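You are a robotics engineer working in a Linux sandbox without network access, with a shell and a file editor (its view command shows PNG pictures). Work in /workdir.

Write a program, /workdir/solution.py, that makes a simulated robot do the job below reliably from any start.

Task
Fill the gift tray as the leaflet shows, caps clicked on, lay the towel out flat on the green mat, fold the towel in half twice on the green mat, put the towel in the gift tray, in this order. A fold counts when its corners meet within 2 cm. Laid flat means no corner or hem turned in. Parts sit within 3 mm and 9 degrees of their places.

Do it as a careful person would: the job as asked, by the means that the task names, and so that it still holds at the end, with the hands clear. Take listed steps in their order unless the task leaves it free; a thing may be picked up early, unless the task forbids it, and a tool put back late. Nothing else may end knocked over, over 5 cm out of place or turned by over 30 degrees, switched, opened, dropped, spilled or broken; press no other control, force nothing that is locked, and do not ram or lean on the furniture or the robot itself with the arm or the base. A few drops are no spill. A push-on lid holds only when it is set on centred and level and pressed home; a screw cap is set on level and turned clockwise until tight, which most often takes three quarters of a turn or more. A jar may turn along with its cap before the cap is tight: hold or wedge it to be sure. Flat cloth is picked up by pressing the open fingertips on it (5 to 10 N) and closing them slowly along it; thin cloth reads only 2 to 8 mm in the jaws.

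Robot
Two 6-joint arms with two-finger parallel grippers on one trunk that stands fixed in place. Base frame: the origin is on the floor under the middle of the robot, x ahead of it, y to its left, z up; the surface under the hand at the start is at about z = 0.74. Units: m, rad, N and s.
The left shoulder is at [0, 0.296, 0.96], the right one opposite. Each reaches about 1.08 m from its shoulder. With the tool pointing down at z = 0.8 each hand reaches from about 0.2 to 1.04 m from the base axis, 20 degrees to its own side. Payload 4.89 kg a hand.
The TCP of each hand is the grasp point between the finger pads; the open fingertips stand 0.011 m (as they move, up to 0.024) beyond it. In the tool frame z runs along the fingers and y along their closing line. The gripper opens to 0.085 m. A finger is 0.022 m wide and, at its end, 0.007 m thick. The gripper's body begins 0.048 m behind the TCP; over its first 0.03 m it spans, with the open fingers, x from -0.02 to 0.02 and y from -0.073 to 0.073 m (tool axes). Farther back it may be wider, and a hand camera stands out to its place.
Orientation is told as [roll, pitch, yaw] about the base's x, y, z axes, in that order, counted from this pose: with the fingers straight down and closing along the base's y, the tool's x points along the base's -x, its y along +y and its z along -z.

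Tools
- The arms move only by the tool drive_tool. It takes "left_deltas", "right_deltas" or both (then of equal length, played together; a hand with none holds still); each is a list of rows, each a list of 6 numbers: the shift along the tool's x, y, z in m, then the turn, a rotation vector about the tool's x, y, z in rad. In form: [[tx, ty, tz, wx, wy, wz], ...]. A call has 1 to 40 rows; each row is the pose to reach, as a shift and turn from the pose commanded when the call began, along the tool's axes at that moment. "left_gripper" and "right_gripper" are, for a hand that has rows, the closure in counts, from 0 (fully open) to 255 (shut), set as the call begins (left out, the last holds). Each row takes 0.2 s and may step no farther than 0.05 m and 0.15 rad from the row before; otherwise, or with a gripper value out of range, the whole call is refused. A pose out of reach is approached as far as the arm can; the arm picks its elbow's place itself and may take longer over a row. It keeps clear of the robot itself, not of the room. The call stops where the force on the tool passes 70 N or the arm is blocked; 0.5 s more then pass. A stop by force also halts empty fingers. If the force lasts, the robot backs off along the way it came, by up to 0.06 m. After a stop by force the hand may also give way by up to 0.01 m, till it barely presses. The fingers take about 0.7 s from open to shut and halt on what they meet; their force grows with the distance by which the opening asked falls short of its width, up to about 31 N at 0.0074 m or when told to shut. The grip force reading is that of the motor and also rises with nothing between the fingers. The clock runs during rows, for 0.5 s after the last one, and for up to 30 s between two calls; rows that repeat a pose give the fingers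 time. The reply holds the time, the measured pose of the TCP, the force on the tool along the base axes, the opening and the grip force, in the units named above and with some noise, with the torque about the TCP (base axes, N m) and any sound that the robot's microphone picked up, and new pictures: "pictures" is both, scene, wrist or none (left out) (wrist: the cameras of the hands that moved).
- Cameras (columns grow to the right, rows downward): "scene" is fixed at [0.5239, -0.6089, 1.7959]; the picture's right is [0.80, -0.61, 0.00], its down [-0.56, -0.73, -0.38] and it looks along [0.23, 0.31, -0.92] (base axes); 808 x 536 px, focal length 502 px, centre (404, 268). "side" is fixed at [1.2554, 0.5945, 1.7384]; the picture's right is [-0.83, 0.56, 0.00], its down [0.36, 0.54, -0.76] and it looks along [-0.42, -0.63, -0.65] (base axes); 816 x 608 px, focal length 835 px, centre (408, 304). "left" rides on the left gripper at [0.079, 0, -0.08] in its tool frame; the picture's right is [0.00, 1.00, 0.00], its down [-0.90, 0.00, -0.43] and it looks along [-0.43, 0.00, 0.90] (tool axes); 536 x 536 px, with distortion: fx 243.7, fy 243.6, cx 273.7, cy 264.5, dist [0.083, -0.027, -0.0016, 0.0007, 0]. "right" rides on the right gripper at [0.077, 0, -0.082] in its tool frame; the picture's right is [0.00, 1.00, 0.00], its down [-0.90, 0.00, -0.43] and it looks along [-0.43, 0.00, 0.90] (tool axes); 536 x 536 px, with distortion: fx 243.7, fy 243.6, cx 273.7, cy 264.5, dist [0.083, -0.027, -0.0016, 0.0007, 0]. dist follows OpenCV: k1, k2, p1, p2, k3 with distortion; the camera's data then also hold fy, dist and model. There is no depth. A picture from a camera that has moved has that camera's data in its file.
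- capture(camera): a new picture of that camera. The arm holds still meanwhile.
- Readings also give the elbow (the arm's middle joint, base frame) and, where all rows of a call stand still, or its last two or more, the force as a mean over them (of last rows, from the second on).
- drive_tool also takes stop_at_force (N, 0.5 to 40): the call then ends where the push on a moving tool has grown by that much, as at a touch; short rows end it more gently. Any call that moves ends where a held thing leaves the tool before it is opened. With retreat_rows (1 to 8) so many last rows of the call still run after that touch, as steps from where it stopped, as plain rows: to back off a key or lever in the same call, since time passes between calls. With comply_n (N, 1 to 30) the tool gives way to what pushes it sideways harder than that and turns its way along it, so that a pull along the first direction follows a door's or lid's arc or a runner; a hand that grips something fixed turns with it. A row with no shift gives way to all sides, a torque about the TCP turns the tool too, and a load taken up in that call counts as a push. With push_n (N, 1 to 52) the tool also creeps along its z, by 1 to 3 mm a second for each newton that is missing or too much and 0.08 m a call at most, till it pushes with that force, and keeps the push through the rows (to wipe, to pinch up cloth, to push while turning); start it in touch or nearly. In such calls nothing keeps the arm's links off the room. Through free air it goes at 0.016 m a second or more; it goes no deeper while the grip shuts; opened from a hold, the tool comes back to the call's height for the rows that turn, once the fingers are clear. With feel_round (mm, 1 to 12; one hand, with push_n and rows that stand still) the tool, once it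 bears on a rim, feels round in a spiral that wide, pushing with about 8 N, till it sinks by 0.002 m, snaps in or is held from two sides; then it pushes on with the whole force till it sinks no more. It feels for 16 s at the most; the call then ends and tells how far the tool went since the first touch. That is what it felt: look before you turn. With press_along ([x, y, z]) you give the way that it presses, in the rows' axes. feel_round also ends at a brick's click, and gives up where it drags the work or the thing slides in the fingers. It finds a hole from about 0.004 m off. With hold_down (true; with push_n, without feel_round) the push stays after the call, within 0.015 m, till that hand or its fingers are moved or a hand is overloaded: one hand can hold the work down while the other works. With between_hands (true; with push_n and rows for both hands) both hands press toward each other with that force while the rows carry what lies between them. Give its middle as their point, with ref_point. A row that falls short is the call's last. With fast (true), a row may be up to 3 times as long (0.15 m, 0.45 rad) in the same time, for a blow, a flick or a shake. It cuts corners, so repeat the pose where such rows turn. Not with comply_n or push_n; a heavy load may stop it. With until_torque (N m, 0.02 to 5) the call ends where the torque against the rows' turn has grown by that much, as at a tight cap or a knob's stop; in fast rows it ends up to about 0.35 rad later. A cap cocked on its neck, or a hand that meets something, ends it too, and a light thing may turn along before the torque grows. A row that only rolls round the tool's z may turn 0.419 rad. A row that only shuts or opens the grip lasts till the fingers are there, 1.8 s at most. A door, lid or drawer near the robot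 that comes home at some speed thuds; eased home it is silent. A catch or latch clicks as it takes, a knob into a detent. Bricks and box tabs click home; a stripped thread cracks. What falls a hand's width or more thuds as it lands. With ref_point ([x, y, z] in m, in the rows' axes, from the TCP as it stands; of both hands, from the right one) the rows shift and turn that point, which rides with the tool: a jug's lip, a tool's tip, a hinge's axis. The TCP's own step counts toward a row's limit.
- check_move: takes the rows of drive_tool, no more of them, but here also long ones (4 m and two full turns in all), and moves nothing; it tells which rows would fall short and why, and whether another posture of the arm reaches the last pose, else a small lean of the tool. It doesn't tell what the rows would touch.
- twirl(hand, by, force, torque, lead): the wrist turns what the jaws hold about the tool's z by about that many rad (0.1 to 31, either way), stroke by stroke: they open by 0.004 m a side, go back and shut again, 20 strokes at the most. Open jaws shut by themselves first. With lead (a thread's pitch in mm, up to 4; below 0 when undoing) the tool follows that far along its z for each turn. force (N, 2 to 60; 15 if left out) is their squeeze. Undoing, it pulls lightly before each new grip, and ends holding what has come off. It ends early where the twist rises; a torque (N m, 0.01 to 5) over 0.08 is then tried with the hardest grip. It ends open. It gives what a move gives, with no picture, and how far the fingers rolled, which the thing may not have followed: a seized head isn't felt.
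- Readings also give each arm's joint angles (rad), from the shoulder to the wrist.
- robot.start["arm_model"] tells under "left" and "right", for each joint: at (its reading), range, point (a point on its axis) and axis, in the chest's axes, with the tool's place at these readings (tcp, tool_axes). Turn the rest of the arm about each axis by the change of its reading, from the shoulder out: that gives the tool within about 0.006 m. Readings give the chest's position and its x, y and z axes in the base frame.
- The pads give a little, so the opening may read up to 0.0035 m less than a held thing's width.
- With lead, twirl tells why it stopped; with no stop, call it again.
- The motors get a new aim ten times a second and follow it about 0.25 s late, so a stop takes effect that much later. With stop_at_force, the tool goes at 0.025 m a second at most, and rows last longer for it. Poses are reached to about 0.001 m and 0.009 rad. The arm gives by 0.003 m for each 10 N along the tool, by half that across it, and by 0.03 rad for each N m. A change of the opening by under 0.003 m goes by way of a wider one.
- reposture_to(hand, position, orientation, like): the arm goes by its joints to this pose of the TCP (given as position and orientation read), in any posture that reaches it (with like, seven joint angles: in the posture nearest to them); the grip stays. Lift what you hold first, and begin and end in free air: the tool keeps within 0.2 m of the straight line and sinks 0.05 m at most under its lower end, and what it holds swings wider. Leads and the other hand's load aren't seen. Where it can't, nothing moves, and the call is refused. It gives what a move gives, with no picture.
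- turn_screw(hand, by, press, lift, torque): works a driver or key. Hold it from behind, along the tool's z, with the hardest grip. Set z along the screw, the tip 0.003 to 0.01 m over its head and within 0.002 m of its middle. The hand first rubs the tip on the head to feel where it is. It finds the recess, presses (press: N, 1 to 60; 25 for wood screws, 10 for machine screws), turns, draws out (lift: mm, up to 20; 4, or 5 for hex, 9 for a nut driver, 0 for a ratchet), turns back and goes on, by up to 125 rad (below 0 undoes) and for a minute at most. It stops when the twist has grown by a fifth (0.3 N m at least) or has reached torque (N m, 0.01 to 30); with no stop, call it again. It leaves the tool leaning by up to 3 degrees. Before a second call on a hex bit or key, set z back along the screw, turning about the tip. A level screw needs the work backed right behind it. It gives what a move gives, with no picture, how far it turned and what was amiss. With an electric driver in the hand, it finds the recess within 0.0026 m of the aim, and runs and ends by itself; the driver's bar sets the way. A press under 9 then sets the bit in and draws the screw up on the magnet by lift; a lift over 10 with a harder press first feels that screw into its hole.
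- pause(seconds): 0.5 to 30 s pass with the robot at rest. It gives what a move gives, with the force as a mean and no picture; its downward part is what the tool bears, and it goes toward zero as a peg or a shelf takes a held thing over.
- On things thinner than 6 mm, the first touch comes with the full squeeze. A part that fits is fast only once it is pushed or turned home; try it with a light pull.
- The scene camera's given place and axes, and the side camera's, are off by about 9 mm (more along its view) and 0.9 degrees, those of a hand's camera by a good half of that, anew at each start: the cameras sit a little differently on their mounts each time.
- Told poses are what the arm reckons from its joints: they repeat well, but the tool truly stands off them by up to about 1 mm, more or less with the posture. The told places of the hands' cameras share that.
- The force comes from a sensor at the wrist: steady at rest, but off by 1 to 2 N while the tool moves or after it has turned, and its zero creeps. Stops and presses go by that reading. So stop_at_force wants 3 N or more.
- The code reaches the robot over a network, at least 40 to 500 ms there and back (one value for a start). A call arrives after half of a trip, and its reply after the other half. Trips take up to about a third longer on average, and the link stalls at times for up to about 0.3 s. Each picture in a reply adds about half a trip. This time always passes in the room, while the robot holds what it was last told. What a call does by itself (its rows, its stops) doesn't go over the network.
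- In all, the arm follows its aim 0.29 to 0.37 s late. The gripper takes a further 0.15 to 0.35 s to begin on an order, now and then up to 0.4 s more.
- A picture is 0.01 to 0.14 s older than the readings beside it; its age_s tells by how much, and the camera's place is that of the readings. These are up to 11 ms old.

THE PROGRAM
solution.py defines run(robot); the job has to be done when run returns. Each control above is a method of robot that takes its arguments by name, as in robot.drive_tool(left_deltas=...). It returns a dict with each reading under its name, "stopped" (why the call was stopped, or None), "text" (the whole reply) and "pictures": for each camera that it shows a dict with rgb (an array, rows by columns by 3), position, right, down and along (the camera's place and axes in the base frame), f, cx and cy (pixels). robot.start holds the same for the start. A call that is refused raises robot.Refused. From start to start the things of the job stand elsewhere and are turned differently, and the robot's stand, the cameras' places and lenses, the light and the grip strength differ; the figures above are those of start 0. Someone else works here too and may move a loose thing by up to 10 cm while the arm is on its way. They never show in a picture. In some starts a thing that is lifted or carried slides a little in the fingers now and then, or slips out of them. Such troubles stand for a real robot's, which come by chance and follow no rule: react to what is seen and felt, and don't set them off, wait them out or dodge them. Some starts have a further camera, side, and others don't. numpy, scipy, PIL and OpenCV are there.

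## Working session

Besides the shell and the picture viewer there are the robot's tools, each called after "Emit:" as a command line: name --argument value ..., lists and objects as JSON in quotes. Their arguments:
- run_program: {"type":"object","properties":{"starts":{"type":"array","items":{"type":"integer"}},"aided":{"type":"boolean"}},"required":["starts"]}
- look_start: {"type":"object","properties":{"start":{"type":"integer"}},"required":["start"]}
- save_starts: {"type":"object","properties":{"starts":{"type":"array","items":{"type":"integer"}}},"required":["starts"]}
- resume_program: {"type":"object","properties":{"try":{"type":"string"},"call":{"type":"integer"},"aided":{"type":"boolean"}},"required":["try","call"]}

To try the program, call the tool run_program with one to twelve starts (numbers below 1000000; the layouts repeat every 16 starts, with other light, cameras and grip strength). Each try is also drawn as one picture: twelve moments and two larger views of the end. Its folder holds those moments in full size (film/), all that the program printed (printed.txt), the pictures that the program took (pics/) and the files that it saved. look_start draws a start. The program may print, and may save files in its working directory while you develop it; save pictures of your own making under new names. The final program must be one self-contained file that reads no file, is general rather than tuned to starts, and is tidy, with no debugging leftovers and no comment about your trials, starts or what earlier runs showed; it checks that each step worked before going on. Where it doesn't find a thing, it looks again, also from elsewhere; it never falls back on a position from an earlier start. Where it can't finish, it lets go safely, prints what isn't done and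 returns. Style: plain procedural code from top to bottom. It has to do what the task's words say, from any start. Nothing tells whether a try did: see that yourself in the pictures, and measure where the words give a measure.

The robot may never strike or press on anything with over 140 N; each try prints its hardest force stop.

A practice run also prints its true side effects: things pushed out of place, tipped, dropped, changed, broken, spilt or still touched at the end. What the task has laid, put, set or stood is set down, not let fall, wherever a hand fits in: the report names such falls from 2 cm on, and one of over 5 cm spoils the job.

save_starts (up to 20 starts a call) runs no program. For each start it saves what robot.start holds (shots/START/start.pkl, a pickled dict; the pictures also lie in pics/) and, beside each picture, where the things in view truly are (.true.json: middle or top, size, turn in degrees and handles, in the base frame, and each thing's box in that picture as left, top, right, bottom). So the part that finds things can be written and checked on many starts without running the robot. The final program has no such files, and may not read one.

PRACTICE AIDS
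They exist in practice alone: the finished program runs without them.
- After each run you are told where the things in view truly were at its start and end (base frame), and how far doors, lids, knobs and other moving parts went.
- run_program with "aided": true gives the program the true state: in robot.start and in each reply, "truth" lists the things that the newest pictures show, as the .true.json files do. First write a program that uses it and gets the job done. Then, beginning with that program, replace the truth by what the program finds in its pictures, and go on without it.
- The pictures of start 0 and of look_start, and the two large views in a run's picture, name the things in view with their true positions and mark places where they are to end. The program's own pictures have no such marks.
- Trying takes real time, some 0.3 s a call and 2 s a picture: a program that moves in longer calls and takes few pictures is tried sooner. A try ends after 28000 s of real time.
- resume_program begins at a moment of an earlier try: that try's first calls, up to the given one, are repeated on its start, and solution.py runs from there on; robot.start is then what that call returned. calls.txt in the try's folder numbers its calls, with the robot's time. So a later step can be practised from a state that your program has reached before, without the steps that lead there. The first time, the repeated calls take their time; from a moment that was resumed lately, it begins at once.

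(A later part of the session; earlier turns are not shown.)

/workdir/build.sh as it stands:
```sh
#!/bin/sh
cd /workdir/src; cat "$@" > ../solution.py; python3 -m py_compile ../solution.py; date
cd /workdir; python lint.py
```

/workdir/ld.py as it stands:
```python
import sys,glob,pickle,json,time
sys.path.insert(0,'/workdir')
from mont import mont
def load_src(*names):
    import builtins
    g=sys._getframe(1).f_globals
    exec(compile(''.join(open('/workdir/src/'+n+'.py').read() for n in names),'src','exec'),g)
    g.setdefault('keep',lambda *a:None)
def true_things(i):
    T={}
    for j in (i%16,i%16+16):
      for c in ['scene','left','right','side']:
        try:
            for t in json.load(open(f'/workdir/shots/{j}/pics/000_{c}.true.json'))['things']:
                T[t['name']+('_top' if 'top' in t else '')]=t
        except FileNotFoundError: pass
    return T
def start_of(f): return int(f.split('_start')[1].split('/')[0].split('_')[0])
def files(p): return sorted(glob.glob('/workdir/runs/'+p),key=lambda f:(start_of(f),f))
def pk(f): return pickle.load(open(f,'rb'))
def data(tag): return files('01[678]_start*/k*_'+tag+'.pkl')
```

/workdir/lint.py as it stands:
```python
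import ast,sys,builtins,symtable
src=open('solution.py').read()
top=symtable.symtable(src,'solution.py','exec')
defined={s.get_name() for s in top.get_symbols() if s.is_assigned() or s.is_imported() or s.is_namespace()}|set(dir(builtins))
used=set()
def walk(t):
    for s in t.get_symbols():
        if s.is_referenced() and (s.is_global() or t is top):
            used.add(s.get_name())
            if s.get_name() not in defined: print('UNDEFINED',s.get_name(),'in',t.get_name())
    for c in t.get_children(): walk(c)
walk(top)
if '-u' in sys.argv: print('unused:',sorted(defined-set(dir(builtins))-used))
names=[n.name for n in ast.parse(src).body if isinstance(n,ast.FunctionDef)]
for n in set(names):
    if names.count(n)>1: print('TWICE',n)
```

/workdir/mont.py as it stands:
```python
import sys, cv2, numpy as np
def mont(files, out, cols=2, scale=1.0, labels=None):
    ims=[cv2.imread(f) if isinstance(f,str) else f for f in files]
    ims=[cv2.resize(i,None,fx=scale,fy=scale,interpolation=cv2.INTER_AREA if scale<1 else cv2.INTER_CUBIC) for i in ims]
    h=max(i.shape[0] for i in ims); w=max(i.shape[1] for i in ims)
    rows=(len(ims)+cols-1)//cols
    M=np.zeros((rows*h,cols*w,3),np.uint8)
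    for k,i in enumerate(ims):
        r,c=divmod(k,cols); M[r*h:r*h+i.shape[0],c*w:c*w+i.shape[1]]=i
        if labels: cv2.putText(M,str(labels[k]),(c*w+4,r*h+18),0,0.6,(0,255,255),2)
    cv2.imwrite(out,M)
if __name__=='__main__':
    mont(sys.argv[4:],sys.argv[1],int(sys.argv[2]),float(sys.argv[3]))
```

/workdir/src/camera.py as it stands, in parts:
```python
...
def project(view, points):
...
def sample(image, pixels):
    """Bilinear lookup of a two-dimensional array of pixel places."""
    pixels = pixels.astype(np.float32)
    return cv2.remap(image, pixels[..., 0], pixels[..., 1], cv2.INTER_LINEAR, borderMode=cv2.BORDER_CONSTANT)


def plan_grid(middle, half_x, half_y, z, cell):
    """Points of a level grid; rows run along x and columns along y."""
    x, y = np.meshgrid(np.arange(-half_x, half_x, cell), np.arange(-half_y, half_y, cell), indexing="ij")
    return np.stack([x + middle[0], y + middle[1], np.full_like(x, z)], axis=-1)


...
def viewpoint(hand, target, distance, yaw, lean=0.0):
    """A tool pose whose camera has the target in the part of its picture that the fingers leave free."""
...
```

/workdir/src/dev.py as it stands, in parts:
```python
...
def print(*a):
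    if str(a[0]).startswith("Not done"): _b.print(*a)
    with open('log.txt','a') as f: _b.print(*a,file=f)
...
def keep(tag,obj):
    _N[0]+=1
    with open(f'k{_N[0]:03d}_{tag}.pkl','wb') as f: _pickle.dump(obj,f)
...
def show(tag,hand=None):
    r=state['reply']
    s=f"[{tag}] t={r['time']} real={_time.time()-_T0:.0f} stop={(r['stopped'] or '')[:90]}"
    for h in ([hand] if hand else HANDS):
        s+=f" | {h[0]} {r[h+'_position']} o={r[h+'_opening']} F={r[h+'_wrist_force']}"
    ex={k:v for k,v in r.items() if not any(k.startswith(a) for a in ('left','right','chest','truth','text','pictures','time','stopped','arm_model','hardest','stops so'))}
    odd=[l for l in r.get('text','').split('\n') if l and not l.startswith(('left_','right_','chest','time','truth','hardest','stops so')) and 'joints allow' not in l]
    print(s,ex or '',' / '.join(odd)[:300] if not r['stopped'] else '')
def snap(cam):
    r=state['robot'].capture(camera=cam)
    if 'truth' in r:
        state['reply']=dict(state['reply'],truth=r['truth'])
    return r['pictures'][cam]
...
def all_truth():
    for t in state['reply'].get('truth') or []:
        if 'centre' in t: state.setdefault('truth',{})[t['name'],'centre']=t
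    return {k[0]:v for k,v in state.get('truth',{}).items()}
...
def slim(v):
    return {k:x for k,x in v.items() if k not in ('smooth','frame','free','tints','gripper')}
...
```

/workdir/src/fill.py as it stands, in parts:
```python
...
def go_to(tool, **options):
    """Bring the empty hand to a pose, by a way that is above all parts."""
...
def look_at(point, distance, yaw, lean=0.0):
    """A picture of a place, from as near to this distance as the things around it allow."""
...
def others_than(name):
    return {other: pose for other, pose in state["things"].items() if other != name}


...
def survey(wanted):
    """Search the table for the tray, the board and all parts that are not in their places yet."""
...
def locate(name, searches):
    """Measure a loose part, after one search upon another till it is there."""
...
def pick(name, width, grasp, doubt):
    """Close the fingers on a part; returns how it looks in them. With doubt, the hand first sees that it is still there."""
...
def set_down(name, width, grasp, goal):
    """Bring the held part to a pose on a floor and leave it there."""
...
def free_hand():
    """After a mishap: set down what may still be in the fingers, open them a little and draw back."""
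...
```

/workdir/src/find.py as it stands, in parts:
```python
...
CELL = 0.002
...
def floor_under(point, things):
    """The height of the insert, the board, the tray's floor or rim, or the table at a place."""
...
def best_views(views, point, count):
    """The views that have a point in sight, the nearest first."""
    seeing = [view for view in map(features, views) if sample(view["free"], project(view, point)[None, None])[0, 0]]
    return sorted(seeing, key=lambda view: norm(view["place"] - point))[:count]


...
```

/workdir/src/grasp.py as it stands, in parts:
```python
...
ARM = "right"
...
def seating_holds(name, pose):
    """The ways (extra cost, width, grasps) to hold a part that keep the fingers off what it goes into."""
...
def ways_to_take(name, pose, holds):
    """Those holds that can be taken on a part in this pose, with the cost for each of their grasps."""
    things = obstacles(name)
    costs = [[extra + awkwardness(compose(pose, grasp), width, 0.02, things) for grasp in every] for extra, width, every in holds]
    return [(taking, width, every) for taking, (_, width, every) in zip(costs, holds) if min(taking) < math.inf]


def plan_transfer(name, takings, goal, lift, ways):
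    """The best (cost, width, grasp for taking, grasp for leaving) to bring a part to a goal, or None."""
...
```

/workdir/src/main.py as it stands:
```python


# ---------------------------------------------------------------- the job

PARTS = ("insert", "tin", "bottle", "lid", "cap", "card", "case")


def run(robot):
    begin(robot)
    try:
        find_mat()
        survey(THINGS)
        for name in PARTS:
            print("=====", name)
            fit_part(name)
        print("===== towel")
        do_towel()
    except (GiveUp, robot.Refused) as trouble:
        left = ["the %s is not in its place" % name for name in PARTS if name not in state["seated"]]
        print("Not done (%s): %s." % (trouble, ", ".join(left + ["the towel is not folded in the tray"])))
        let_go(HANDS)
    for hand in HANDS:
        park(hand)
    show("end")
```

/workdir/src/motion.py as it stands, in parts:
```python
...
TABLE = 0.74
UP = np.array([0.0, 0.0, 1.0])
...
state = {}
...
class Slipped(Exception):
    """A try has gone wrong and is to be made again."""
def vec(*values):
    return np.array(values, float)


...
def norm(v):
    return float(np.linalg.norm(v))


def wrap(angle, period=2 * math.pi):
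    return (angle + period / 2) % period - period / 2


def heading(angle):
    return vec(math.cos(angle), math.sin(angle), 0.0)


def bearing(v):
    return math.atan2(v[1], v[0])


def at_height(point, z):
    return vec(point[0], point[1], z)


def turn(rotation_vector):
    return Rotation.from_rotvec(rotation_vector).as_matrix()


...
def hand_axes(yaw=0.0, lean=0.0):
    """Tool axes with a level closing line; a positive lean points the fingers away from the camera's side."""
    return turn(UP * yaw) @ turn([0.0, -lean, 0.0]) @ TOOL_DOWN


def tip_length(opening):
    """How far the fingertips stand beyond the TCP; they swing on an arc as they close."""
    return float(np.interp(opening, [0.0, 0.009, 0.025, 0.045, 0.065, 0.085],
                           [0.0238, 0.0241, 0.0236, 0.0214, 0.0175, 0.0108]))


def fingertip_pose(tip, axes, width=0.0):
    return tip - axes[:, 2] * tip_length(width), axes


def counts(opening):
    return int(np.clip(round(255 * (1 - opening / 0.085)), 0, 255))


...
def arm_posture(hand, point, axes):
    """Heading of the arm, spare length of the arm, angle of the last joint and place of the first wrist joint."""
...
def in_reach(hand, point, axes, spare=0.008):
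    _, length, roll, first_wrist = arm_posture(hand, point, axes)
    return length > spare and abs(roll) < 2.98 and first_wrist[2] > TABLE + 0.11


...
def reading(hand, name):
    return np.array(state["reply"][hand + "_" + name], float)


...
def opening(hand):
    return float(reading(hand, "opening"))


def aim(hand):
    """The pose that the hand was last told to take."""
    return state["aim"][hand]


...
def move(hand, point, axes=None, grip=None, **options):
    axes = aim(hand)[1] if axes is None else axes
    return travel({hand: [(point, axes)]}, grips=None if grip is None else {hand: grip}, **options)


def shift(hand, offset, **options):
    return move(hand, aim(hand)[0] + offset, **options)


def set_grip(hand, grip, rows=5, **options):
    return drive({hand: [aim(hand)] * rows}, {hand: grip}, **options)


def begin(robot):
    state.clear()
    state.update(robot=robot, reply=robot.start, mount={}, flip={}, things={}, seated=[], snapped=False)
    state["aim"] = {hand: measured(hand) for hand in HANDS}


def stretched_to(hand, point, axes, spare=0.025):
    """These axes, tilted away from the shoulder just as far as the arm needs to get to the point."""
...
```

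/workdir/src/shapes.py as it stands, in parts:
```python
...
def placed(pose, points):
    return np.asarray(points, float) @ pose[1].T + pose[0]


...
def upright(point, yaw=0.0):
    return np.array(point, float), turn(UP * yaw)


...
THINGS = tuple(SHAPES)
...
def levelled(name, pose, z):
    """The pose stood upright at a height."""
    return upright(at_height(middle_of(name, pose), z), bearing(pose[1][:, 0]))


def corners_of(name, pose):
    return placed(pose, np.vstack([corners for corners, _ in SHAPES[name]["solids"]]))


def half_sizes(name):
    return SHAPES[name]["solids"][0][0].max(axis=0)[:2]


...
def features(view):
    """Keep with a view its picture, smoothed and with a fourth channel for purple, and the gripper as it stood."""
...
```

```bash
cd /workdir && python - <<'E'
import cv2,numpy as np
L=['020_start11/pics/026_right','020_start11/pics/027_right','022_start11/pics/060_right','020_start11/pics/029_right','020_start11/pics/030_right','020_start11/pics/032_right']
ims=[cv2.resize(cv2.imread(f'runs/{x}.png'),(440,440)) for x in L]
cv2.imwrite('v/a.png',np.vstack([np.hstack(ims[:3]),np.hstack(ims[3:])]))
E
ls runs/020_start11/film; grep -n "" runs/020_start11/log.txt | sed -n 1,40p | cut -c1-170
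```

```text
00_0s.png
01_18s.png
02_36s.png
03_49s.png
04_78s.png
05_97s.png
06_118s.png
07_143s.png
08_172s.png
09_194s.png
10_231s.png
11_260s.png
1:calib right [ 0.001  -0.0083 -0.0097  0.0017  0.0063 -0.0091  0.824  -0.0398  0.7394
2:  0.0016  0.3493  0.4695] 0.10379534641354833 1201
3:   search tray true [0.835, -0.395, 0.752] y -90.0 t 0 err [-1.1 -0.1 -0.7] yaw 0.0 tilt 0.0 [0.78, 0.73, 0.66]
4:   search board true [0.856, -0.603, 0.75] y -175.0 t 0 err [-1.7 -0.7 -5.1] yaw 4.4 tilt 0.0 [0.53, 0.53, 0.4]
5:   search insert true [0.909, -0.732, 0.763] y -82.0 t 4 err [-0.8 -0.1 -0.9] yaw -82.0 tilt 3.0 [0.81, 0.81, 0.81]
6:   search bottle true [0.769, -0.582, 0.791] y -145.0 t 0 err [-0.5  0.1 -0.5] yaw -0.5 tilt 0.0 [0.71, 0.7, 0.23]
7:   search card true [0.712, -0.65, 0.777] y -175.0 t 0 err [-3.7 -0.4 -0.4] yaw -175.1 tilt 0.0 [0.53, 0.53, 0.36]
8:   search case true [0.916, -0.545, 0.76] y -49.0 t 0 err [-1.2 -0.9 -0.7] yaw -49.0 tilt 0.0 [0.67, 0.67, 0.25]
9:   search lid true [0.7, -0.59, 0.757] y -97.0 t 0 err [-1.2 -0.2 -0.6] yaw 2.9 tilt 0.0 [0.62, 0.62, 0.62]
10:   search cap true [1.043, -0.599, 0.756] y -27.0 t 27 err [-1.8 -0.3 -1.2] yaw -2.1 tilt 25.0 [0.63, 0.58, 0.77]
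11:   search tin true [0.812, -0.735, 0.756] y 88.0 t 0 err [-0.4 -0.3  0.2] yaw 8.2 tilt 0.0 [0.47, 0.25, 0.16]
12:===== insert
13:   refit tray true [0.835, -0.395, 0.752] y -90.0 t 0 err [-0.6 -0.  -0.9] yaw 0.1 tilt 0.0 0.86
14:   locate insert true [0.909, -0.732, 0.763] y -82.0 t 4 err [-1.2  0.1 -0.8] yaw -81.9 tilt 2.7 0.66
15:[at insert] t=83.6 real=123 stop= | r [0.907, -0.7313, 0.7873] o=0.0692 F=[0.1, -0.1, -0.1] 
16:[shut] t=85.8 real=127 stop= | r [0.9071, -0.7313, 0.7875] o=0.0548 F=[0.2, 0.0, 0.0] 
17:[lifted] t=87.5 real=134 stop= | r [0.907, -0.7317, 0.8068] o=0.0548 F=[0.4, -0.1, -1.3] 
18:   expected insert true [0.907, -0.732, 0.783] y -82.0 t 4 err [-0.   0.  -1.2] yaw -82.0 tilt 2.6
19:   in hand insert true [0.907, -0.732, 0.783] y -82.0 t 4 err [-0.3 -0.6 -2.4] yaw -82.1 tilt 2.6 0.65
20:   expected insert true [0.97, -0.394, 0.786] y -90.0 t 1 err [-0.  -0.3 -1.2] yaw -90.0 tilt 0.0
21:   in hand insert true [0.97, -0.394, 0.786] y -90.0 t 1 err [-0.4 -0.9 -2. ] yaw -90.1 tilt 0.4 0.67
22:[down 0.0119] t=94.3 real=173 stop=row 7 (right hand): the force on the tool changed b | r [0.9699, -0.3927, 0.7979] o=0.0548 F=[-0.3, -0.5, 1.6] 
23:   goal insert true [0.97, -0.395, 0.774] y -90.0 t 0 err [  0.9   0.3 -13. ] yaw -89.9 tilt 0.0
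24:[pushed [-0.001   0.0006  0.0118]] t=97.4 real=179 stop= | r [0.9699, -0.3927, 0.7978] o=0.0548 F=[1.0, 0.1, 7.9] 
25:[felt [-0.0004 -0.0001  0.0006]] t=101.4 real=197 stop=row 4 (right hand): it sank and bears again, or is  | r [0.9705, -0.3934, 0.7866] o=0.0548 F=[0.3, 0.2, 1.0] {'t
26:   before release insert true [0.971, -0.395, 0.763] y -90.0 t 1 err [-0.1  0.3 -2. ] yaw -89.9 tilt 0.0
27:   released insert true [0.971, -0.395, 0.762] y -90.0 t 0 err [-0.1  0.3 -1. ] yaw -89.9 tilt 0.0
28:===== tin
29:   refit insert true [0.971, -0.395, 0.762] y -90.0 t 0 err [-0.5 -1.  -0.8] yaw -90.2 tilt 0.0 0.68
30:   locate tin true [0.812, -0.735, 0.756] y 88.0 t 0 err [-0.4  0.2 -0.4] yaw 5.7 tilt 0.0 0.61
31:[at tin] t=125.6 real=224 stop= | r [0.8108, -0.7333, 0.7779] o=0.0484 F=[-0.2, 0.2, 0.2] 
32:[shut] t=127.9 real=227 stop= | r [0.8107, -0.7333, 0.778] o=0.034 F=[-0.2, 0.1, 0.2] 
33:[lifted] t=129.6 real=230 stop= | r [0.8109, -0.7333, 0.7977] o=0.034 F=[-0.1, 0.4, -1.0] 
34:   expected tin true [0.812, -0.734, 0.776] y 88.0 t 0 err [ 0.2 -0.4 -0.4] yaw 5.6 tilt 0.1
35:   in hand tin true [0.812, -0.734, 0.776] y 88.0 t 0 err [-0.9  0.3  0.3] yaw 5.4 tilt 0.6 0.7
36:   expected tin true [0.971, -0.407, 0.799] y 133.0 t 0 err [-0.4  0.2 -0.2] yaw -90.2 tilt 0.3
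37:   in hand tin true [0.971, -0.407, 0.799] y 133.0 t 0 err [-2.4  0.5  1.1] yaw -90.3 tilt 0.6 0.82
38:   insert here insert true [0.971, -0.395, 0.762] y -90.0 t 0 err [-0.3 -1.  -0.9] yaw -89.8 tilt 0.6 0.5995215961695175
39:[down 0.0004] t=136.9 real=243 stop=row 9 (right hand): the force on the tool changed b | r [0.9692, -0.4069, 0.8037] o=0.0336 F=[-0.3, -0.1, 1.0] 
40:   goal tin true [0.971, -0.407, 0.782] y 133.0 t 0 err [-0.5 -0.4 -0.8] yaw -90.2 tilt 0.0
```

View /workdir/v/a.png

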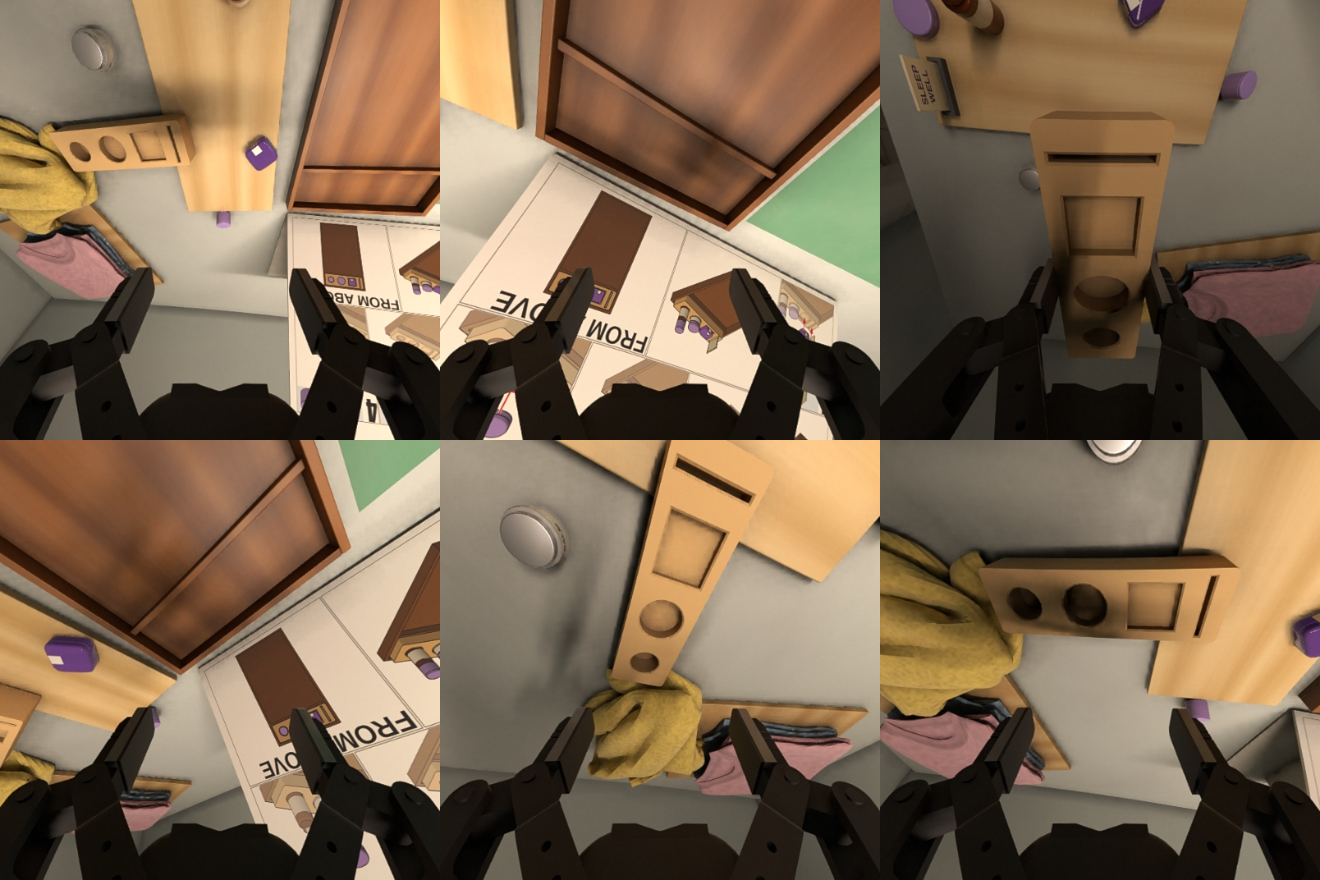

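View /workdir/runs/020_start11/film.png

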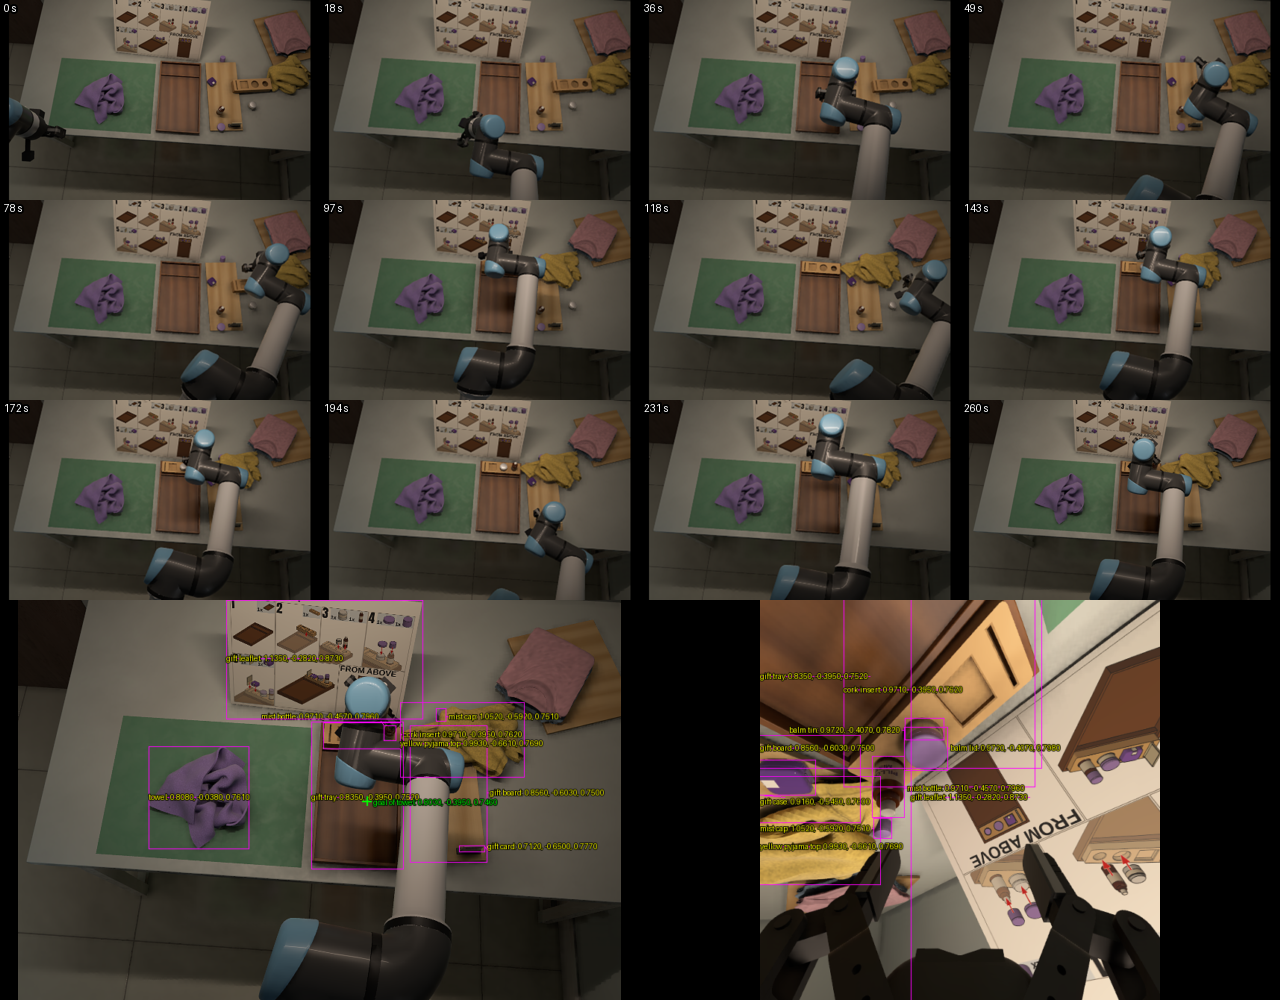

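```bash
cd /workdir && cat > src/e13.py <<'E'

def rep(tag):
    snap('scene')
    T={t['name']:t for t in state['reply']['truth'] if 'centre' in t}
    y=T.get('yellow pyjama top'); i=T.get('cork insert')
    print(tag,state['reply']['time'],(state['reply']['stopped'] or '')[:30],reading('right','position'),reading('right','wrist_force'),opening('right'),y and (y['centre'],y['own_corners'][3],y['top_z']),i and (i['centre'],i['yaw'],i['tilt']))
    return i
def run(robot):
    begin(robot)
    p0,R0=aim('right'); ax=heading(math.radians(-82))
    move('right',p0+UP*0.015,step=0.01); move('right',p0+UP*0.015-ax*0.085,step=0.01)
    shift('right',-UP*0.02,step=0.003,stop_at_force=4)
    set_grip('right',counts(0.07)); shift('right',UP*0.06,step=0.01); i=rep('moved'); c=vec(*i['centre']); ax=heading(math.radians(i['yaw']))
    move('right',*viewpoint('right',c+ax*0.12,0.2,0.0)); snap('right')
    R=turn(np.cross(UP,ax)*0.2)@hand_axes(math.radians(i['yaw']+90),0.25)
    def at(w,z):
        return at_height(c+ax*(0.103+w/2),z)-R[:,2]*tip_length(w)
    w=0.016
    print(in_reach('right',at(w,0.742),R),in_reach('right',at(w,0.79),R),R[:,2],R[:,1])
    move('right',at(w,0.81),R,grip=counts(w),step=0.02,rest=4); rep('over'); snap('right')
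    move('right',at(w,0.735),R,step=0.004,stop_at_force=15); rep('down'); snap('right')
    print('tip z',(aim('right')[0]+R[:,2]*tip_length(w)))
    y=R[:,1]*np.sign(R[:,1]@ax)
    for w2 in (0.016,0.03,0.044,0.058,0.072):
        move('right',aim('right')[0]-y*(w2-w)/2+R[:,2]*(tip_length(w)-tip_length(w2)),R,grip=counts(w2),rest=6,push_n=45,press_along=list(-R[2])); w=w2; rep('open %s'%w)
    snap('right')
    move('right',aim('right')[0]+UP*0.06,step=0.006,rest=2); i=rep('up'); snap('right')
    R=hand_axes(math.radians(i['yaw']),0.0); g=vec(*i['centre'])+UP*0.0245
    move('right',g+UP*0.04,R,grip=counts(0.07),step=0.02); move('right',g,R,step=0.005,rest=2); set_grip('right',255)
    move('right',g+UP*0.1,step=0.01,rest=3); rep('lifted'); snap('right')
E
./build.sh motion.py camera.py shapes.py dev.py e13.py
```

```text
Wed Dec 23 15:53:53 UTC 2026
UNDEFINED ARM in dev_drop
UNDEFINED hand_gaps in dev_drop
UNDEFINED obstacles in dev_drop
```

Emit:
resume_program --try "020_start11" --call 27 --aided true

```text
start 11: the program ran to its end; ended at 134 s after 34 calls; force stops 0; side effects: pyjama top was pushed out of place; gift insert is still touched; picture: runs/053_start11/film.png
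truly, at the start (base frame, m): cork insert middle [0.909, -0.732, 0.763], turned -82.0 degrees; mist bottle middle [0.769, -0.582, 0.791], turned -145.0 degrees; balm tin middle [0.812, -0.735, 0.756], turned 88.0 degrees; gift case middle [0.916, -0.545, 0.76], turned -49.0 degrees; gift card middle [0.712, -0.65, 0.777], turned -175.0 degrees; mist cap middle [1.043, -0.599, 0.756], turned -27.0 degrees; balm lid middle [0.7, -0.59, 0.757], turned -97.0 degrees; towel middle [0.808, -0.038, 0.761], its own corners [[0.73, -0.099, 0.773], [0.678, -0.036, 0.743], [0.732, -0.021, 0.754], [0.894, -0.12, 0.743]], 29% lying open; green mat top [0.825, -0.04, 0.74], turned 90.0 degrees; gift tray top [0.803, -0.395, 0.746], turned -90.0 degrees
truly, at the end (base frame, m): cork insert middle [0.894, -0.592, 0.877], turned -87.0 degrees; mist bottle middle [0.766, -0.572, 0.791], turned -144.0 degrees; balm tin middle [0.812, -0.735, 0.756], turned 88.0 degrees; gift case middle [0.915, -0.521, 0.76], turned -47.0 degrees; gift card middle [0.71, -0.641, 0.777], turned -174.0 degrees; mist cap middle [1.041, -0.598, 0.751], turned -26.0 degrees; balm lid middle [0.697, -0.582, 0.757], turned -96.0 degrees; towel middle [0.808, -0.038, 0.761], its own corners [[0.73, -0.099, 0.773], [0.678, -0.036, 0.743], [0.732, -0.021, 0.754], [0.894, -0.12, 0.743]], 29% lying open; green mat top [0.825, -0.04, 0.74], turned 90.0 degrees; gift tray top [0.803, -0.395, 0.746], turned -90.0 degrees; gift board middle [0.854, -0.59, 0.75], turned -174.0 degrees; gift tray middle [0.835, -0.395, 0.752], turned -90.0 degrees; yellow pyjama top middle [0.961, -0.865, 0.764], its own corners (two of the hem, then the upper outer ends) [[0.903, -0.829, 0.742], [0.904, -0.924, 0.742], [0.956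, -0.981, 0.741], [0.929, -0.762, 0.741]], the middle of its top edge [1.071, -0.931, 0.755], 24% lying open; gift leaflet middle [1.135, -0.282, 0.873], turned -93.0 degrees
```

```bash
cd /workdir && cut -c1-200 runs/053_start11/log.txt; python - <<'E'
import cv2,numpy as np,glob
L=sorted(glob.glob('runs/053_start11/pics/*_right.png'))[-6:]; print(L)
ims=[cv2.resize(cv2.imread(x),(440,440)) for x in L]
cv2.imwrite('v/a.png',np.vstack([np.hstack(ims[:3]),np.hstack(ims[3:])]))
E
```

```text
moved 94.9  [ 0.8951 -0.6471  0.8595] [-0.2  0.3 -0.1] 0.0704 ([0.967, -0.875, 0.767], [0.928, -0.768, 0.744], 0.811) ([0.895, -0.648, 0.767], -81.0, 0)
True True [ 0.21424544  0.22882578 -0.94959868] [-0.15331619  0.96800033  0.19866933]
over 100.4  [ 0.9077 -0.7631  0.8338] [ 1.4  3.1 -0.7] 0.0156 ([0.967, -0.875, 0.767], [0.928, -0.768, 0.744], 0.811) ([0.895, -0.648, 0.767], -81.0, 0)
down 105.1  [ 0.908  -0.7651  0.7666] [ 0.  -2.4 12.3] 0.0164 ([0.966, -0.873, 0.766], [0.93, -0.768, 0.741], 0.81) ([0.897, -0.65, 0.772], -84.0, 10)
tip z [ 0.91311645 -0.75963535  0.7439224 ]
open 0.016 108.0  [ 0.9086 -0.7652  0.7641] [-4.9 -0.2 44.9] 0.0172 ([0.965, -0.872, 0.765], [0.93, -0.768, 0.741], 0.81) ([0.897, -0.65, 0.772], -84.0, 10)
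open 0.03 110.8  [ 0.9084 -0.7552  0.7594] [-2.7  5.6 37.6] 0.0348 ([0.962, -0.867, 0.764], [0.93, -0.764, 0.741], 0.81) ([0.903, -0.64, 0.775], -88.0, 12)
open 0.044 113.8  [ 0.9075 -0.7496  0.755 ] [ 1.9  0.3 28. ] 0.0476 ([0.961, -0.863, 0.764], [0.928, -0.759, 0.741], 0.809) ([0.904, -0.63, 0.782], -90.0, 17)
open 0.058 116.7  [ 0.9059 -0.7443  0.7517] [ 1.7 -5.7 25.4] 0.0616 ([0.961, -0.864, 0.764], [0.927, -0.76, 0.741], 0.809) ([0.899, -0.62, 0.792], -89.0, 25)
open 0.072 118.9  [ 0.9046 -0.7364  0.7469] [-4.8 -5.7 21.1] 0.0776 ([0.96, -0.865, 0.764], [0.926, -0.761, 0.741], 0.809) ([0.896, -0.605, 0.793], -89.0, 24)
up 122.2  [ 0.9046 -0.7324  0.7937] [-0.1 -0.2 -0.8] 0.0728 ([0.961, -0.865, 0.764], [0.929, -0.762, 0.741], 0.809) ([0.893, -0.592, 0.777], -87.0, 9)
lifted 134.1  [ 0.8929 -0.5924  0.9014] [-1.3 -2.8 -0.6] 0.056 ([0.961, -0.865, 0.764], [0.929, -0.762, 0.741], 0.809) ([0.894, -0.592, 0.877], -87.0, 9)
['runs/053_start11/pics/050_right.png', 'runs/053_start11/pics/054_right.png', 'runs/053_start11/pics/057_right.png', 'runs/053_start11/pics/068_right.png', 'runs/053_start11/pics/071_right.png', 'runs/053_start11/pics/078_right.png']
```

View /workdir/v/a.png

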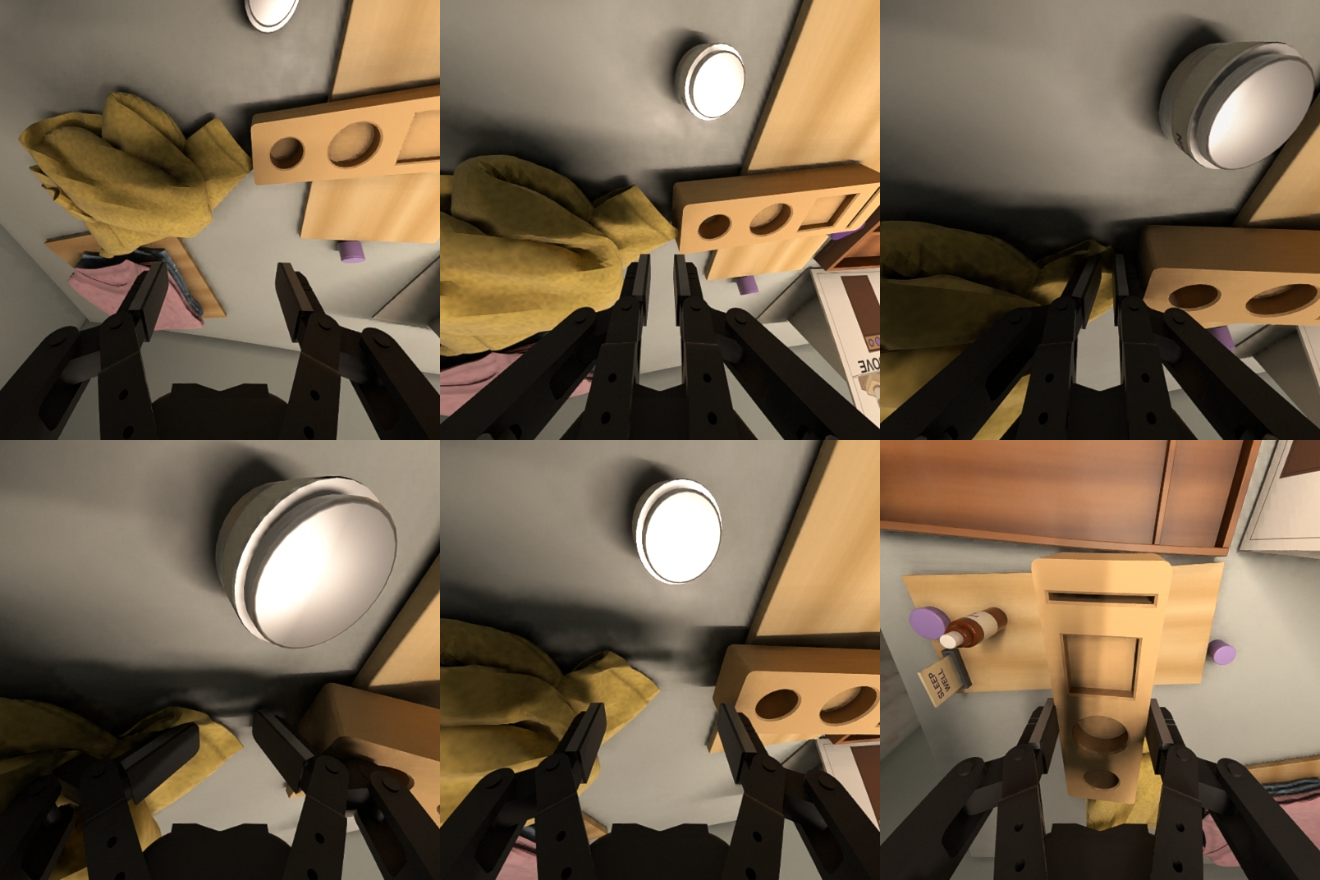

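```bash
cd /workdir && sed -n '/^def colour_ratios/,/^def /p;/^def viewpoint/,/^def /p;/^def sample/,/^def /p' src/camera.py; cat > t41.py <<'E'
from ld import *
load_src('motion','camera','shapes','find','grasp','fill')
for f in files('05[012]_start*/k001_survey.pkl'):
    vs,mat,_,T=pk(f); out=f.split('/')[-2]
    for n,pt in [('top',np.array(T['yellow pyjama top']['centre'])+vec(-0.02,0.04,0.01) if 'yellow pyjama top' in T else None),('board',at_height(T['gift board']['centre'],0.751)+vec(0.1,0.03,0)),('tray',at_height(T['gift tray']['centre'],0.746))]:
        if pt is None: continue
        g=plan_grid(pt,0.02,0.02,pt[2],0.004)
        s=[sample(v['tints'],project(v,g)).reshape(-1,2) for v in best_views(vs,pt,2)]
        if s: s=np.vstack(s); out+=' | %s r %s b %s'%(n,np.percentile(s[:,0],[15,85]).round(2),np.percentile(s[:,1],[15,50,85]).round(2))
    i=T['cork insert']; ends=[np.array(i['centre'])+heading(math.radians(i['yaw']))*0.09*s for s in (1,-1)]
    if 'yellow pyjama top' in T: out+=' d %.2f'%min(norm((e-T['yellow pyjama top']['centre'])[:2]) for e in ends)
    print(out)
E
python t41.py | cut -c1-210
```

```text
def sample(image, pixels):
    """Bilinear lookup of a two-dimensional array of pixel places."""
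    pixels = pixels.astype(np.float32)
    return cv2.remap(image, pixels[..., 0], pixels[..., 1], cv2.INTER_LINEAR, borderMode=cv2.BORDER_CONSTANT)


def plan_grid(middle, half_x, half_y, z, cell):
def viewpoint(hand, target, distance, yaw, lean=0.0):
    """A tool pose whose camera has the target in the part of its picture that the fingers leave free."""
    across = heading(arm_posture(hand, target, hand_axes())[0] + math.pi / 2)
    for tilt in np.arange(0.0, 0.7, 0.03):
        axes = turn(-across * tilt) @ hand_axes(yaw, lean)
        point = target - axes @ (unit([-0.1, 0.0, 1.0]) * distance + CAMERA_PLACE)
        if arm_posture(hand, point, axes)[1] > 0.025:
            break
    return point, axes


def gripper_boxes(width):
def colour_ratios(rgb, blur=1.0):
    """Logarithms of red over green and of blue over green, which shade leaves as they are."""
    logs = np.log(cv2.GaussianBlur(rgb.astype(np.float32), (0, 0), blur) + 6)
    return logs[..., 0] - logs[..., 1], logs[..., 2] - logs[..., 1]


def largest_patch(mask):
050_start0 | top r [0.16 0.18] b [-0.61 -0.58 -0.55] | board r [0.16 0.2 ] b [-0.29 -0.27 -0.25] | tray r [0.25 0.32] b [-0.23 -0.18 -0.14] d 0.19
052_start0 | top r [0.15 0.17] b [-0.61 -0.58 -0.56] | board r [0.16 0.2 ] b [-0.28 -0.27 -0.25] | tray r [0.25 0.32] b [-0.22 -0.18 -0.14] d 0.19
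050_start1 | top r [0.15 0.18] b [-0.61 -0.58 -0.56] | board r [0.12 0.17] b [-0.27 -0.24 -0.2 ] | tray r [0.25 0.28] b [-0.23 -0.2  -0.16] d 0.13
052_start1 | top r [0.15 0.17] b [-0.6  -0.58 -0.56] | board r [0.11 0.17] b [-0.27 -0.23 -0.2 ] | tray r [0.25 0.28] b [-0.23 -0.2  -0.16] d 0.13
050_start3 | top r [0.15 0.2 ] b [-0.65 -0.57 -0.55] | board r [0.14 0.18] b [-0.28 -0.25 -0.22] | tray r [0.25 0.29] b [-0.21 -0.17 -0.14] d 0.26
050_start4 | top r [0.16 0.18] b [-0.6  -0.57 -0.55] | board r [0.15 0.18] b [-0.3  -0.27 -0.23] | tray r [0.   0.34] b [-0.27 -0.17  0.  ] d 0.24
052_start4 | top r [0.16 0.17] b [-0.58 -0.57 -0.55] | board r [0.15 0.18] b [-0.29 -0.27 -0.23] | tray r [0.24 0.31] b [-0.22 -0.18 -0.14] d 0.24
052_start5 | top r [0.14 0.16] b [-0.59 -0.57 -0.55] | board r [0.13 0.18] b [-0.28 -0.25 -0.21] | tray r [0.23 0.28] b [-0.22 -0.19 -0.14] d 0.28
050_start6 | top r [0.17 0.18] b [-0.59 -0.57 -0.56] | board r [0.16 0.2 ] b [-0.29 -0.27 -0.24] | tray r [0.28 0.31] b [-0.22 -0.19 -0.15] d 0.28
050_start7 | top r [0.15 0.19] b [-0.65 -0.58 -0.56] | board r [0.15 0.19] b [-0.29 -0.26 -0.24] | tray r [0.25 0.29] b [-0.22 -0.18 -0.15] d 0.29
050_start8 | top r [0.16 0.18] b [-0.6  -0.58 -0.57] | board r [0.15 0.19] b [-0.29 -0.27 -0.24] | tray r [0.26 0.3 ] b [-0.22 -0.19 -0.15] d 0.28
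052_start9 | top r [0.15 0.18] b [-0.6  -0.58 -0.56] | board r [0.16 0.2 ] b [-0.29 -0.26 -0.24] | tray r [0.27 0.31] b [-0.22 -0.19 -0.15] d 0.20
050_start10 | top r [0.16 0.19] b [-0.63 -0.58 -0.56] | board r [0.15 0.32] b [-0.29 -0.25  0.42] | tray r [0.24 0.31] b [-0.22 -0.17 -0.13] d 0.20
050_start12 | top r [0.16 0.18] b [-0.6  -0.57 -0.56] | board r [0.16 0.2 ] b [-0.29 -0.27 -0.24] | tray r [0.27 0.3 ] b [-0.22 -0.19 -0.16] d 0.26
050_start13 | top r [0.16 0.18] b [-0.6  -0.58 -0.56] | board r [0.16 0.2 ] b [-0.29 -0.26 -0.24] | tray r [0.28 0.31] b [-0.22 -0.19 -0.15] d 0.29
052_start13 | top r [0.17 0.18] b [-0.59 -0.58 -0.57] | board r [0.15 0.19] b [-0.29 -0.26 -0.24] | tray r [0.28 0.31] b [-0.22 -0.19 -0.16] d 0.29
051_start32 | top r [0.16 0.18] b [-0.62 -0.59 -0.57] | board r [0.15 0.18] b [-0.28 -0.27 -0.24] | tray r [0.27 0.31] b [-0.23 -0.2  -0.16] d 0.19
051_start33 | top r [0.15 0.17] b [-0.61 -0.59 -0.57] | board r [0.16 0.2 ] b [-0.29 -0.27 -0.24] | tray r [0.27 0.32] b [-0.23 -0.2  -0.16] d 0.13
051_start34 | top r [0.16 0.17] b [-0.59 -0.57 -0.55] | board r [0.15 0.19] b [-0.28 -0.26 -0.24] | tray r [0.26 0.3 ] b [-0.21 -0.18 -0.14] d 0.28
051_start35 | top r [0.15 0.17] b [-0.6  -0.58 -0.55] | board r [0.13 0.18] b [-0.29 -0.26 -0.21] | tray r [0.26 0.29] b [-0.22 -0.2  -0.16] d 0.26
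051_start36 | top r [0.16 0.17] b [-0.59 -0.57 -0.56] | board r [0.15 0.18] b [-0.29 -0.26 -0.23] | tray r [0.24 0.31] b [-0.23 -0.18 -0.14] d 0.24
051_start37 | top r [0.15 0.17] b [-0.58 -0.56 -0.55] | board r [0.16 0.18] b [-0.28 -0.26 -0.22] | tray r [0.23 0.3 ] b [-0.22 -0.17 -0.14] d 0.28
051_start38 | top r [0.16 0.18] b [-0.6  -0.58 -0.56] | board r [0.16 0.19] b [-0.28 -0.26 -0.23] | tray r [0.28 0.31] b [-0.22 -0.19 -0.15] d 0.28
051_start39 | top r [0.15 0.17] b [-0.59 -0.57 -0.56] | board r [0.09 0.18] b [-0.27 -0.24 -0.21] | tray r [0.25 0.29] b [-0.23 -0.2  -0.16] d 0.29
051_start40 | top r [0.16 0.17] b [-0.59 -0.57 -0.55] | board r [0.16 0.19] b [-0.28 -0.26 -0.23] | tray r [0.25 0.3 ] b [-0.22 -0.19 -0.15] d 0.28
051_start41 | top r [0.16 0.18] b [-0.58 -0.56 -0.54] | board r [0.15 0.18] b [-0.28 -0.26 -0.23] | tray r [0.26 0.31] b [-0.21 -0.19 -0.15] d 0.20
051_start42 | top r [0.15 0.16] b [-0.58 -0.56 -0.55] | board r [0.12 0.18] b [-0.25 -0.22  0.07] | tray r [0.22 0.27] b [-0.2  -0.18 -0.14] d 0.20
051_start47 | top r [0.16 0.17] b [-0.59 -0.57 -0.56] | board r [0.16 0.2 ] b [-0.28 -0.27 -0.24] | tray r [0.25 0.31] b [-0.21 -0.19 -0.15] d 0.16
```

```bash
cd /workdir && git status 2>/dev/null | head -2; grep -n "def " src/fill.py | tr '\n' ' '
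```

```text
11:def go_to(tool, **options): 24:def look_at(point, distance, yaw, lean=0.0): 33:def views_of(point): 40:def views_round(point, direction=0.0): 47:def overview(): 51:def others_than(name): 55:def move_along(name, pose): 63:def survey(wanted): 88:def measure_seat(name): 106:def is_seen_at_seat(name, views): 119:def is_in_place(name): 127:def measure_part(name): 142:def find_near(name, spots): 158:def locate(name, searches): 175:def check_hold(name, width): 181:def seen_in_hand(name, grasp, view): 193:def pick(name, width, grasp, doubt): 216:def carry(name, width, grasp, goal): 225:    def row_at(row, z): 243:def release(name, width, grasp): 248:def set_down(name, width, grasp, goal): 258:def press(force, **options): 262:def slide_in(name, width, grasp, first_seen): 299:def press_home(name): 311:def transfer(name, doubt): 333:def free_hand(): 342:def fit_part(name): 
```

```bash
cd /workdir && cat >> src/fill.py <<'E'


# ---------------------------------------------------------------- cloth that clings to the insert

PYJAMA_TINT = vec(0.165, -0.58)


def cloth_at_insert():
    """The place on an end of the insert that the pyjama top lies against and the way out from there, or None."""
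    pose, (length, width) = state["things"]["insert"], half_sizes("insert")
    for side in (1, -1):
        end = upright(placed(pose, (side * length, 0, 0.004)), bearing(side * pose[1][:, 0]))
        view = features(look_at(placed(end, (0.02, 0, 0)), 0.2, arm_posture(ARM, end[0], hand_axes())[0]))
        strip = plan_grid((0.012, 0), 0.008, width, 0.0, CELL)
        cloth = np.linalg.norm(sample(view["tints"], project(view, placed(end, strip))) - PYJAMA_TINT, axis=2) < 0.13
        print("   cloth", round(cloth.mean(), 2)); keep("cloth", (slim(view), all_truth(), end))
        if cloth.mean() > 0.08:
            return placed(end, (0, strip[cloth][:, 1].mean(), 0)), end[1][:, 0]
    return None


def draw_from_cloth(outward):
    """Move the insert a little way from the cloth, so that what clings to it comes to lie flat."""
    pose = state["things"]["insert"]
    moved = pose[0] - outward * 0.058, pose[1]
    goal = levelled("insert", moved, max(floor_under(point, others_than("insert")) for point in corners_of("insert", moved)))
    plan = plan_transfer("insert", ways_to_take("insert", pose, seating_holds("insert", pose)), goal, 0.02, 1)
    if plan is None:
        raise Slipped("the fingers cannot get at the insert")
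    _, width, taking, leaving = plan
    pick("insert", width, taking, True)
    state["lifted"] = True
    set_down("insert", width, leaving, goal)


def push_off_cloth(place, outward):
    """Pin the cloth on the table with one finger and open the hand, so that the other pushes the insert off it."""
    out = arm_posture(ARM, place, hand_axes())[0]
    axes = turn(np.cross(UP, outward) * 0.2) @ hand_axes(out + wrap(bearing(outward) + math.pi / 2 - out, math.pi))
    axes = stretched_to(ARM, place + UP * 0.1, axes)
    widths = np.linspace(0.016, 0.072, 5)
    tip = at_height(place + outward * 0.02, TABLE)
    go_to(fingertip_pose(tip + UP * 0.07, axes, widths[0]), grips={ARM: counts(widths[0])})
    move(ARM, *fingertip_pose(tip - UP * 0.005, axes, widths[0]), step=0.004, stop_at_force=15)
    show("pinned", ARM)
    for last, width in zip(np.r_[widths[0], widths], widths):
        creep = axes[:, 1] * np.sign(axes[:, 1] @ outward) * (last - width) / 2 + axes[:, 2] * (tip_length(last) - tip_length(width))
        shift(ARM, creep, grip=counts(width), rest=6, push_n=45, press_along=[float(x) for x in -axes[2]])
        show("spread", ARM)
    shift(ARM, UP * 0.06, step=0.006)


def free_insert():
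    """See to it that no cloth comes along with the insert."""
    drawn = False
    for _ in range(4):
        locate("insert", ["there", "near"])
        touch = cloth_at_insert()
        print("   top", all_truth().get("yellow pyjama top", {}).get("centre"))
        if touch is None:
            return
        try:
            state["lifted"] = False
            if drawn:
                push_off_cloth(*touch)
            else:
                draw_from_cloth(touch[1])
            drawn = True
        except Slipped:
            free_hand()
E
python - <<'E'
def sub(p,a,b):
    s=open(p).read(); assert s.count(a)==1,(p,a,s.count(a)); open(p,'w').write(s.replace(a,b))
sub('/workdir/src/main.py','''        survey(THINGS)
''','''        survey(THINGS)
        free_insert()
''')
E
sed -n '/^def plan_grid/,/^def /p;/^def find_mat/,$p' src/camera.py; sed -n '/^def put_down/,/^def take_diag/p' src/towel.py
```

```text
def plan_grid(middle, half_x, half_y, z, cell):
    """Points of a level grid; rows run along x and columns along y."""
    x, y = np.meshgrid(np.arange(-half_x, half_x, cell), np.arange(-half_y, half_y, cell), indexing="ij")
    return np.stack([x + middle[0], y + middle[1], np.full_like(x, z)], axis=-1)


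def look(camera):
def find_mat():
    """Find the mat, with the fixed camera or else with a hand's, and measure both hand cameras on it."""
    for hand in HANDS:
        park(hand)
    for side in (None, 0.0, -0.15, 0.15):
        view = look("scene") if side is None else look_from("left", *viewpoint("left", vec(0.78, side, TABLE), 0.5, 0.0))
        state["mat"] = rough_mat(view)
        if state["mat"] and all(calibrate(hand) for hand in HANDS):
            return
    raise GiveUp("the mat is not to be seen")
def put_down():
    """Lay whatever hangs from the hands on the mat, and let go."""
    holders = [hand for hand in HANDS if 0.0015 < opening(hand) < 0.02 and fingertip(hand)[2] > TABLE + 0.06]
    let_go([hand for hand in HANDS if hand not in holders[:1]])
    for hand in holders[:1]:
        park(other(hand))
        side, axes = (1 if hand == "left" else -1), aim(hand)[1]
        points = [on_mat(-0.02, -0.08 * side, TABLE + 0.47), on_mat(-0.02, 0.17 * side, TABLE + 0.06)]
        travel({hand: [(point, stretched_to(hand, point, axes)) for point in points]}, step=0.025)
        let_go([hand])


def drag_out(tip):
    """Hang the towel from the left hand and draw it over the mat, so that its lowest corner trails flat."""
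    back = state["mat"][1] - math.pi / 2
    carry_cloth({"left": [(at_height(fingertip("left"), TABLE + 0.04), tip["inward"])]}, step=0.01)
    carry_cloth({"left": [(on_mat(-0.05, 0.0, TABLE + 0.36), tip["inward"]), (on_mat(-0.05, 0.0, TABLE + 0.5), tip["inward"]),
                          (on_mat(-0.05, -0.02, TABLE + 0.5), back), (on_mat(-0.05, -0.18, TABLE + 0.5), back)]}, step=0.035, rest=4)
    end = on_mat(-0.04, 0.32, TABLE + 0.03)
    carry_cloth({"left": [(on_mat(-0.04, -0.13, TABLE + 0.44), back), (on_mat(-0.04, 0.12, TABLE + 0.25), back), (end, back)]})
    trailing = max(see_towel("right", on_mat(-0.02, -0.03), 0.36)[1], key=lambda t: norm(t["point"] - end))
    return trailing, norm(trailing["point"] - end)


def take_diagonal(tips):
```

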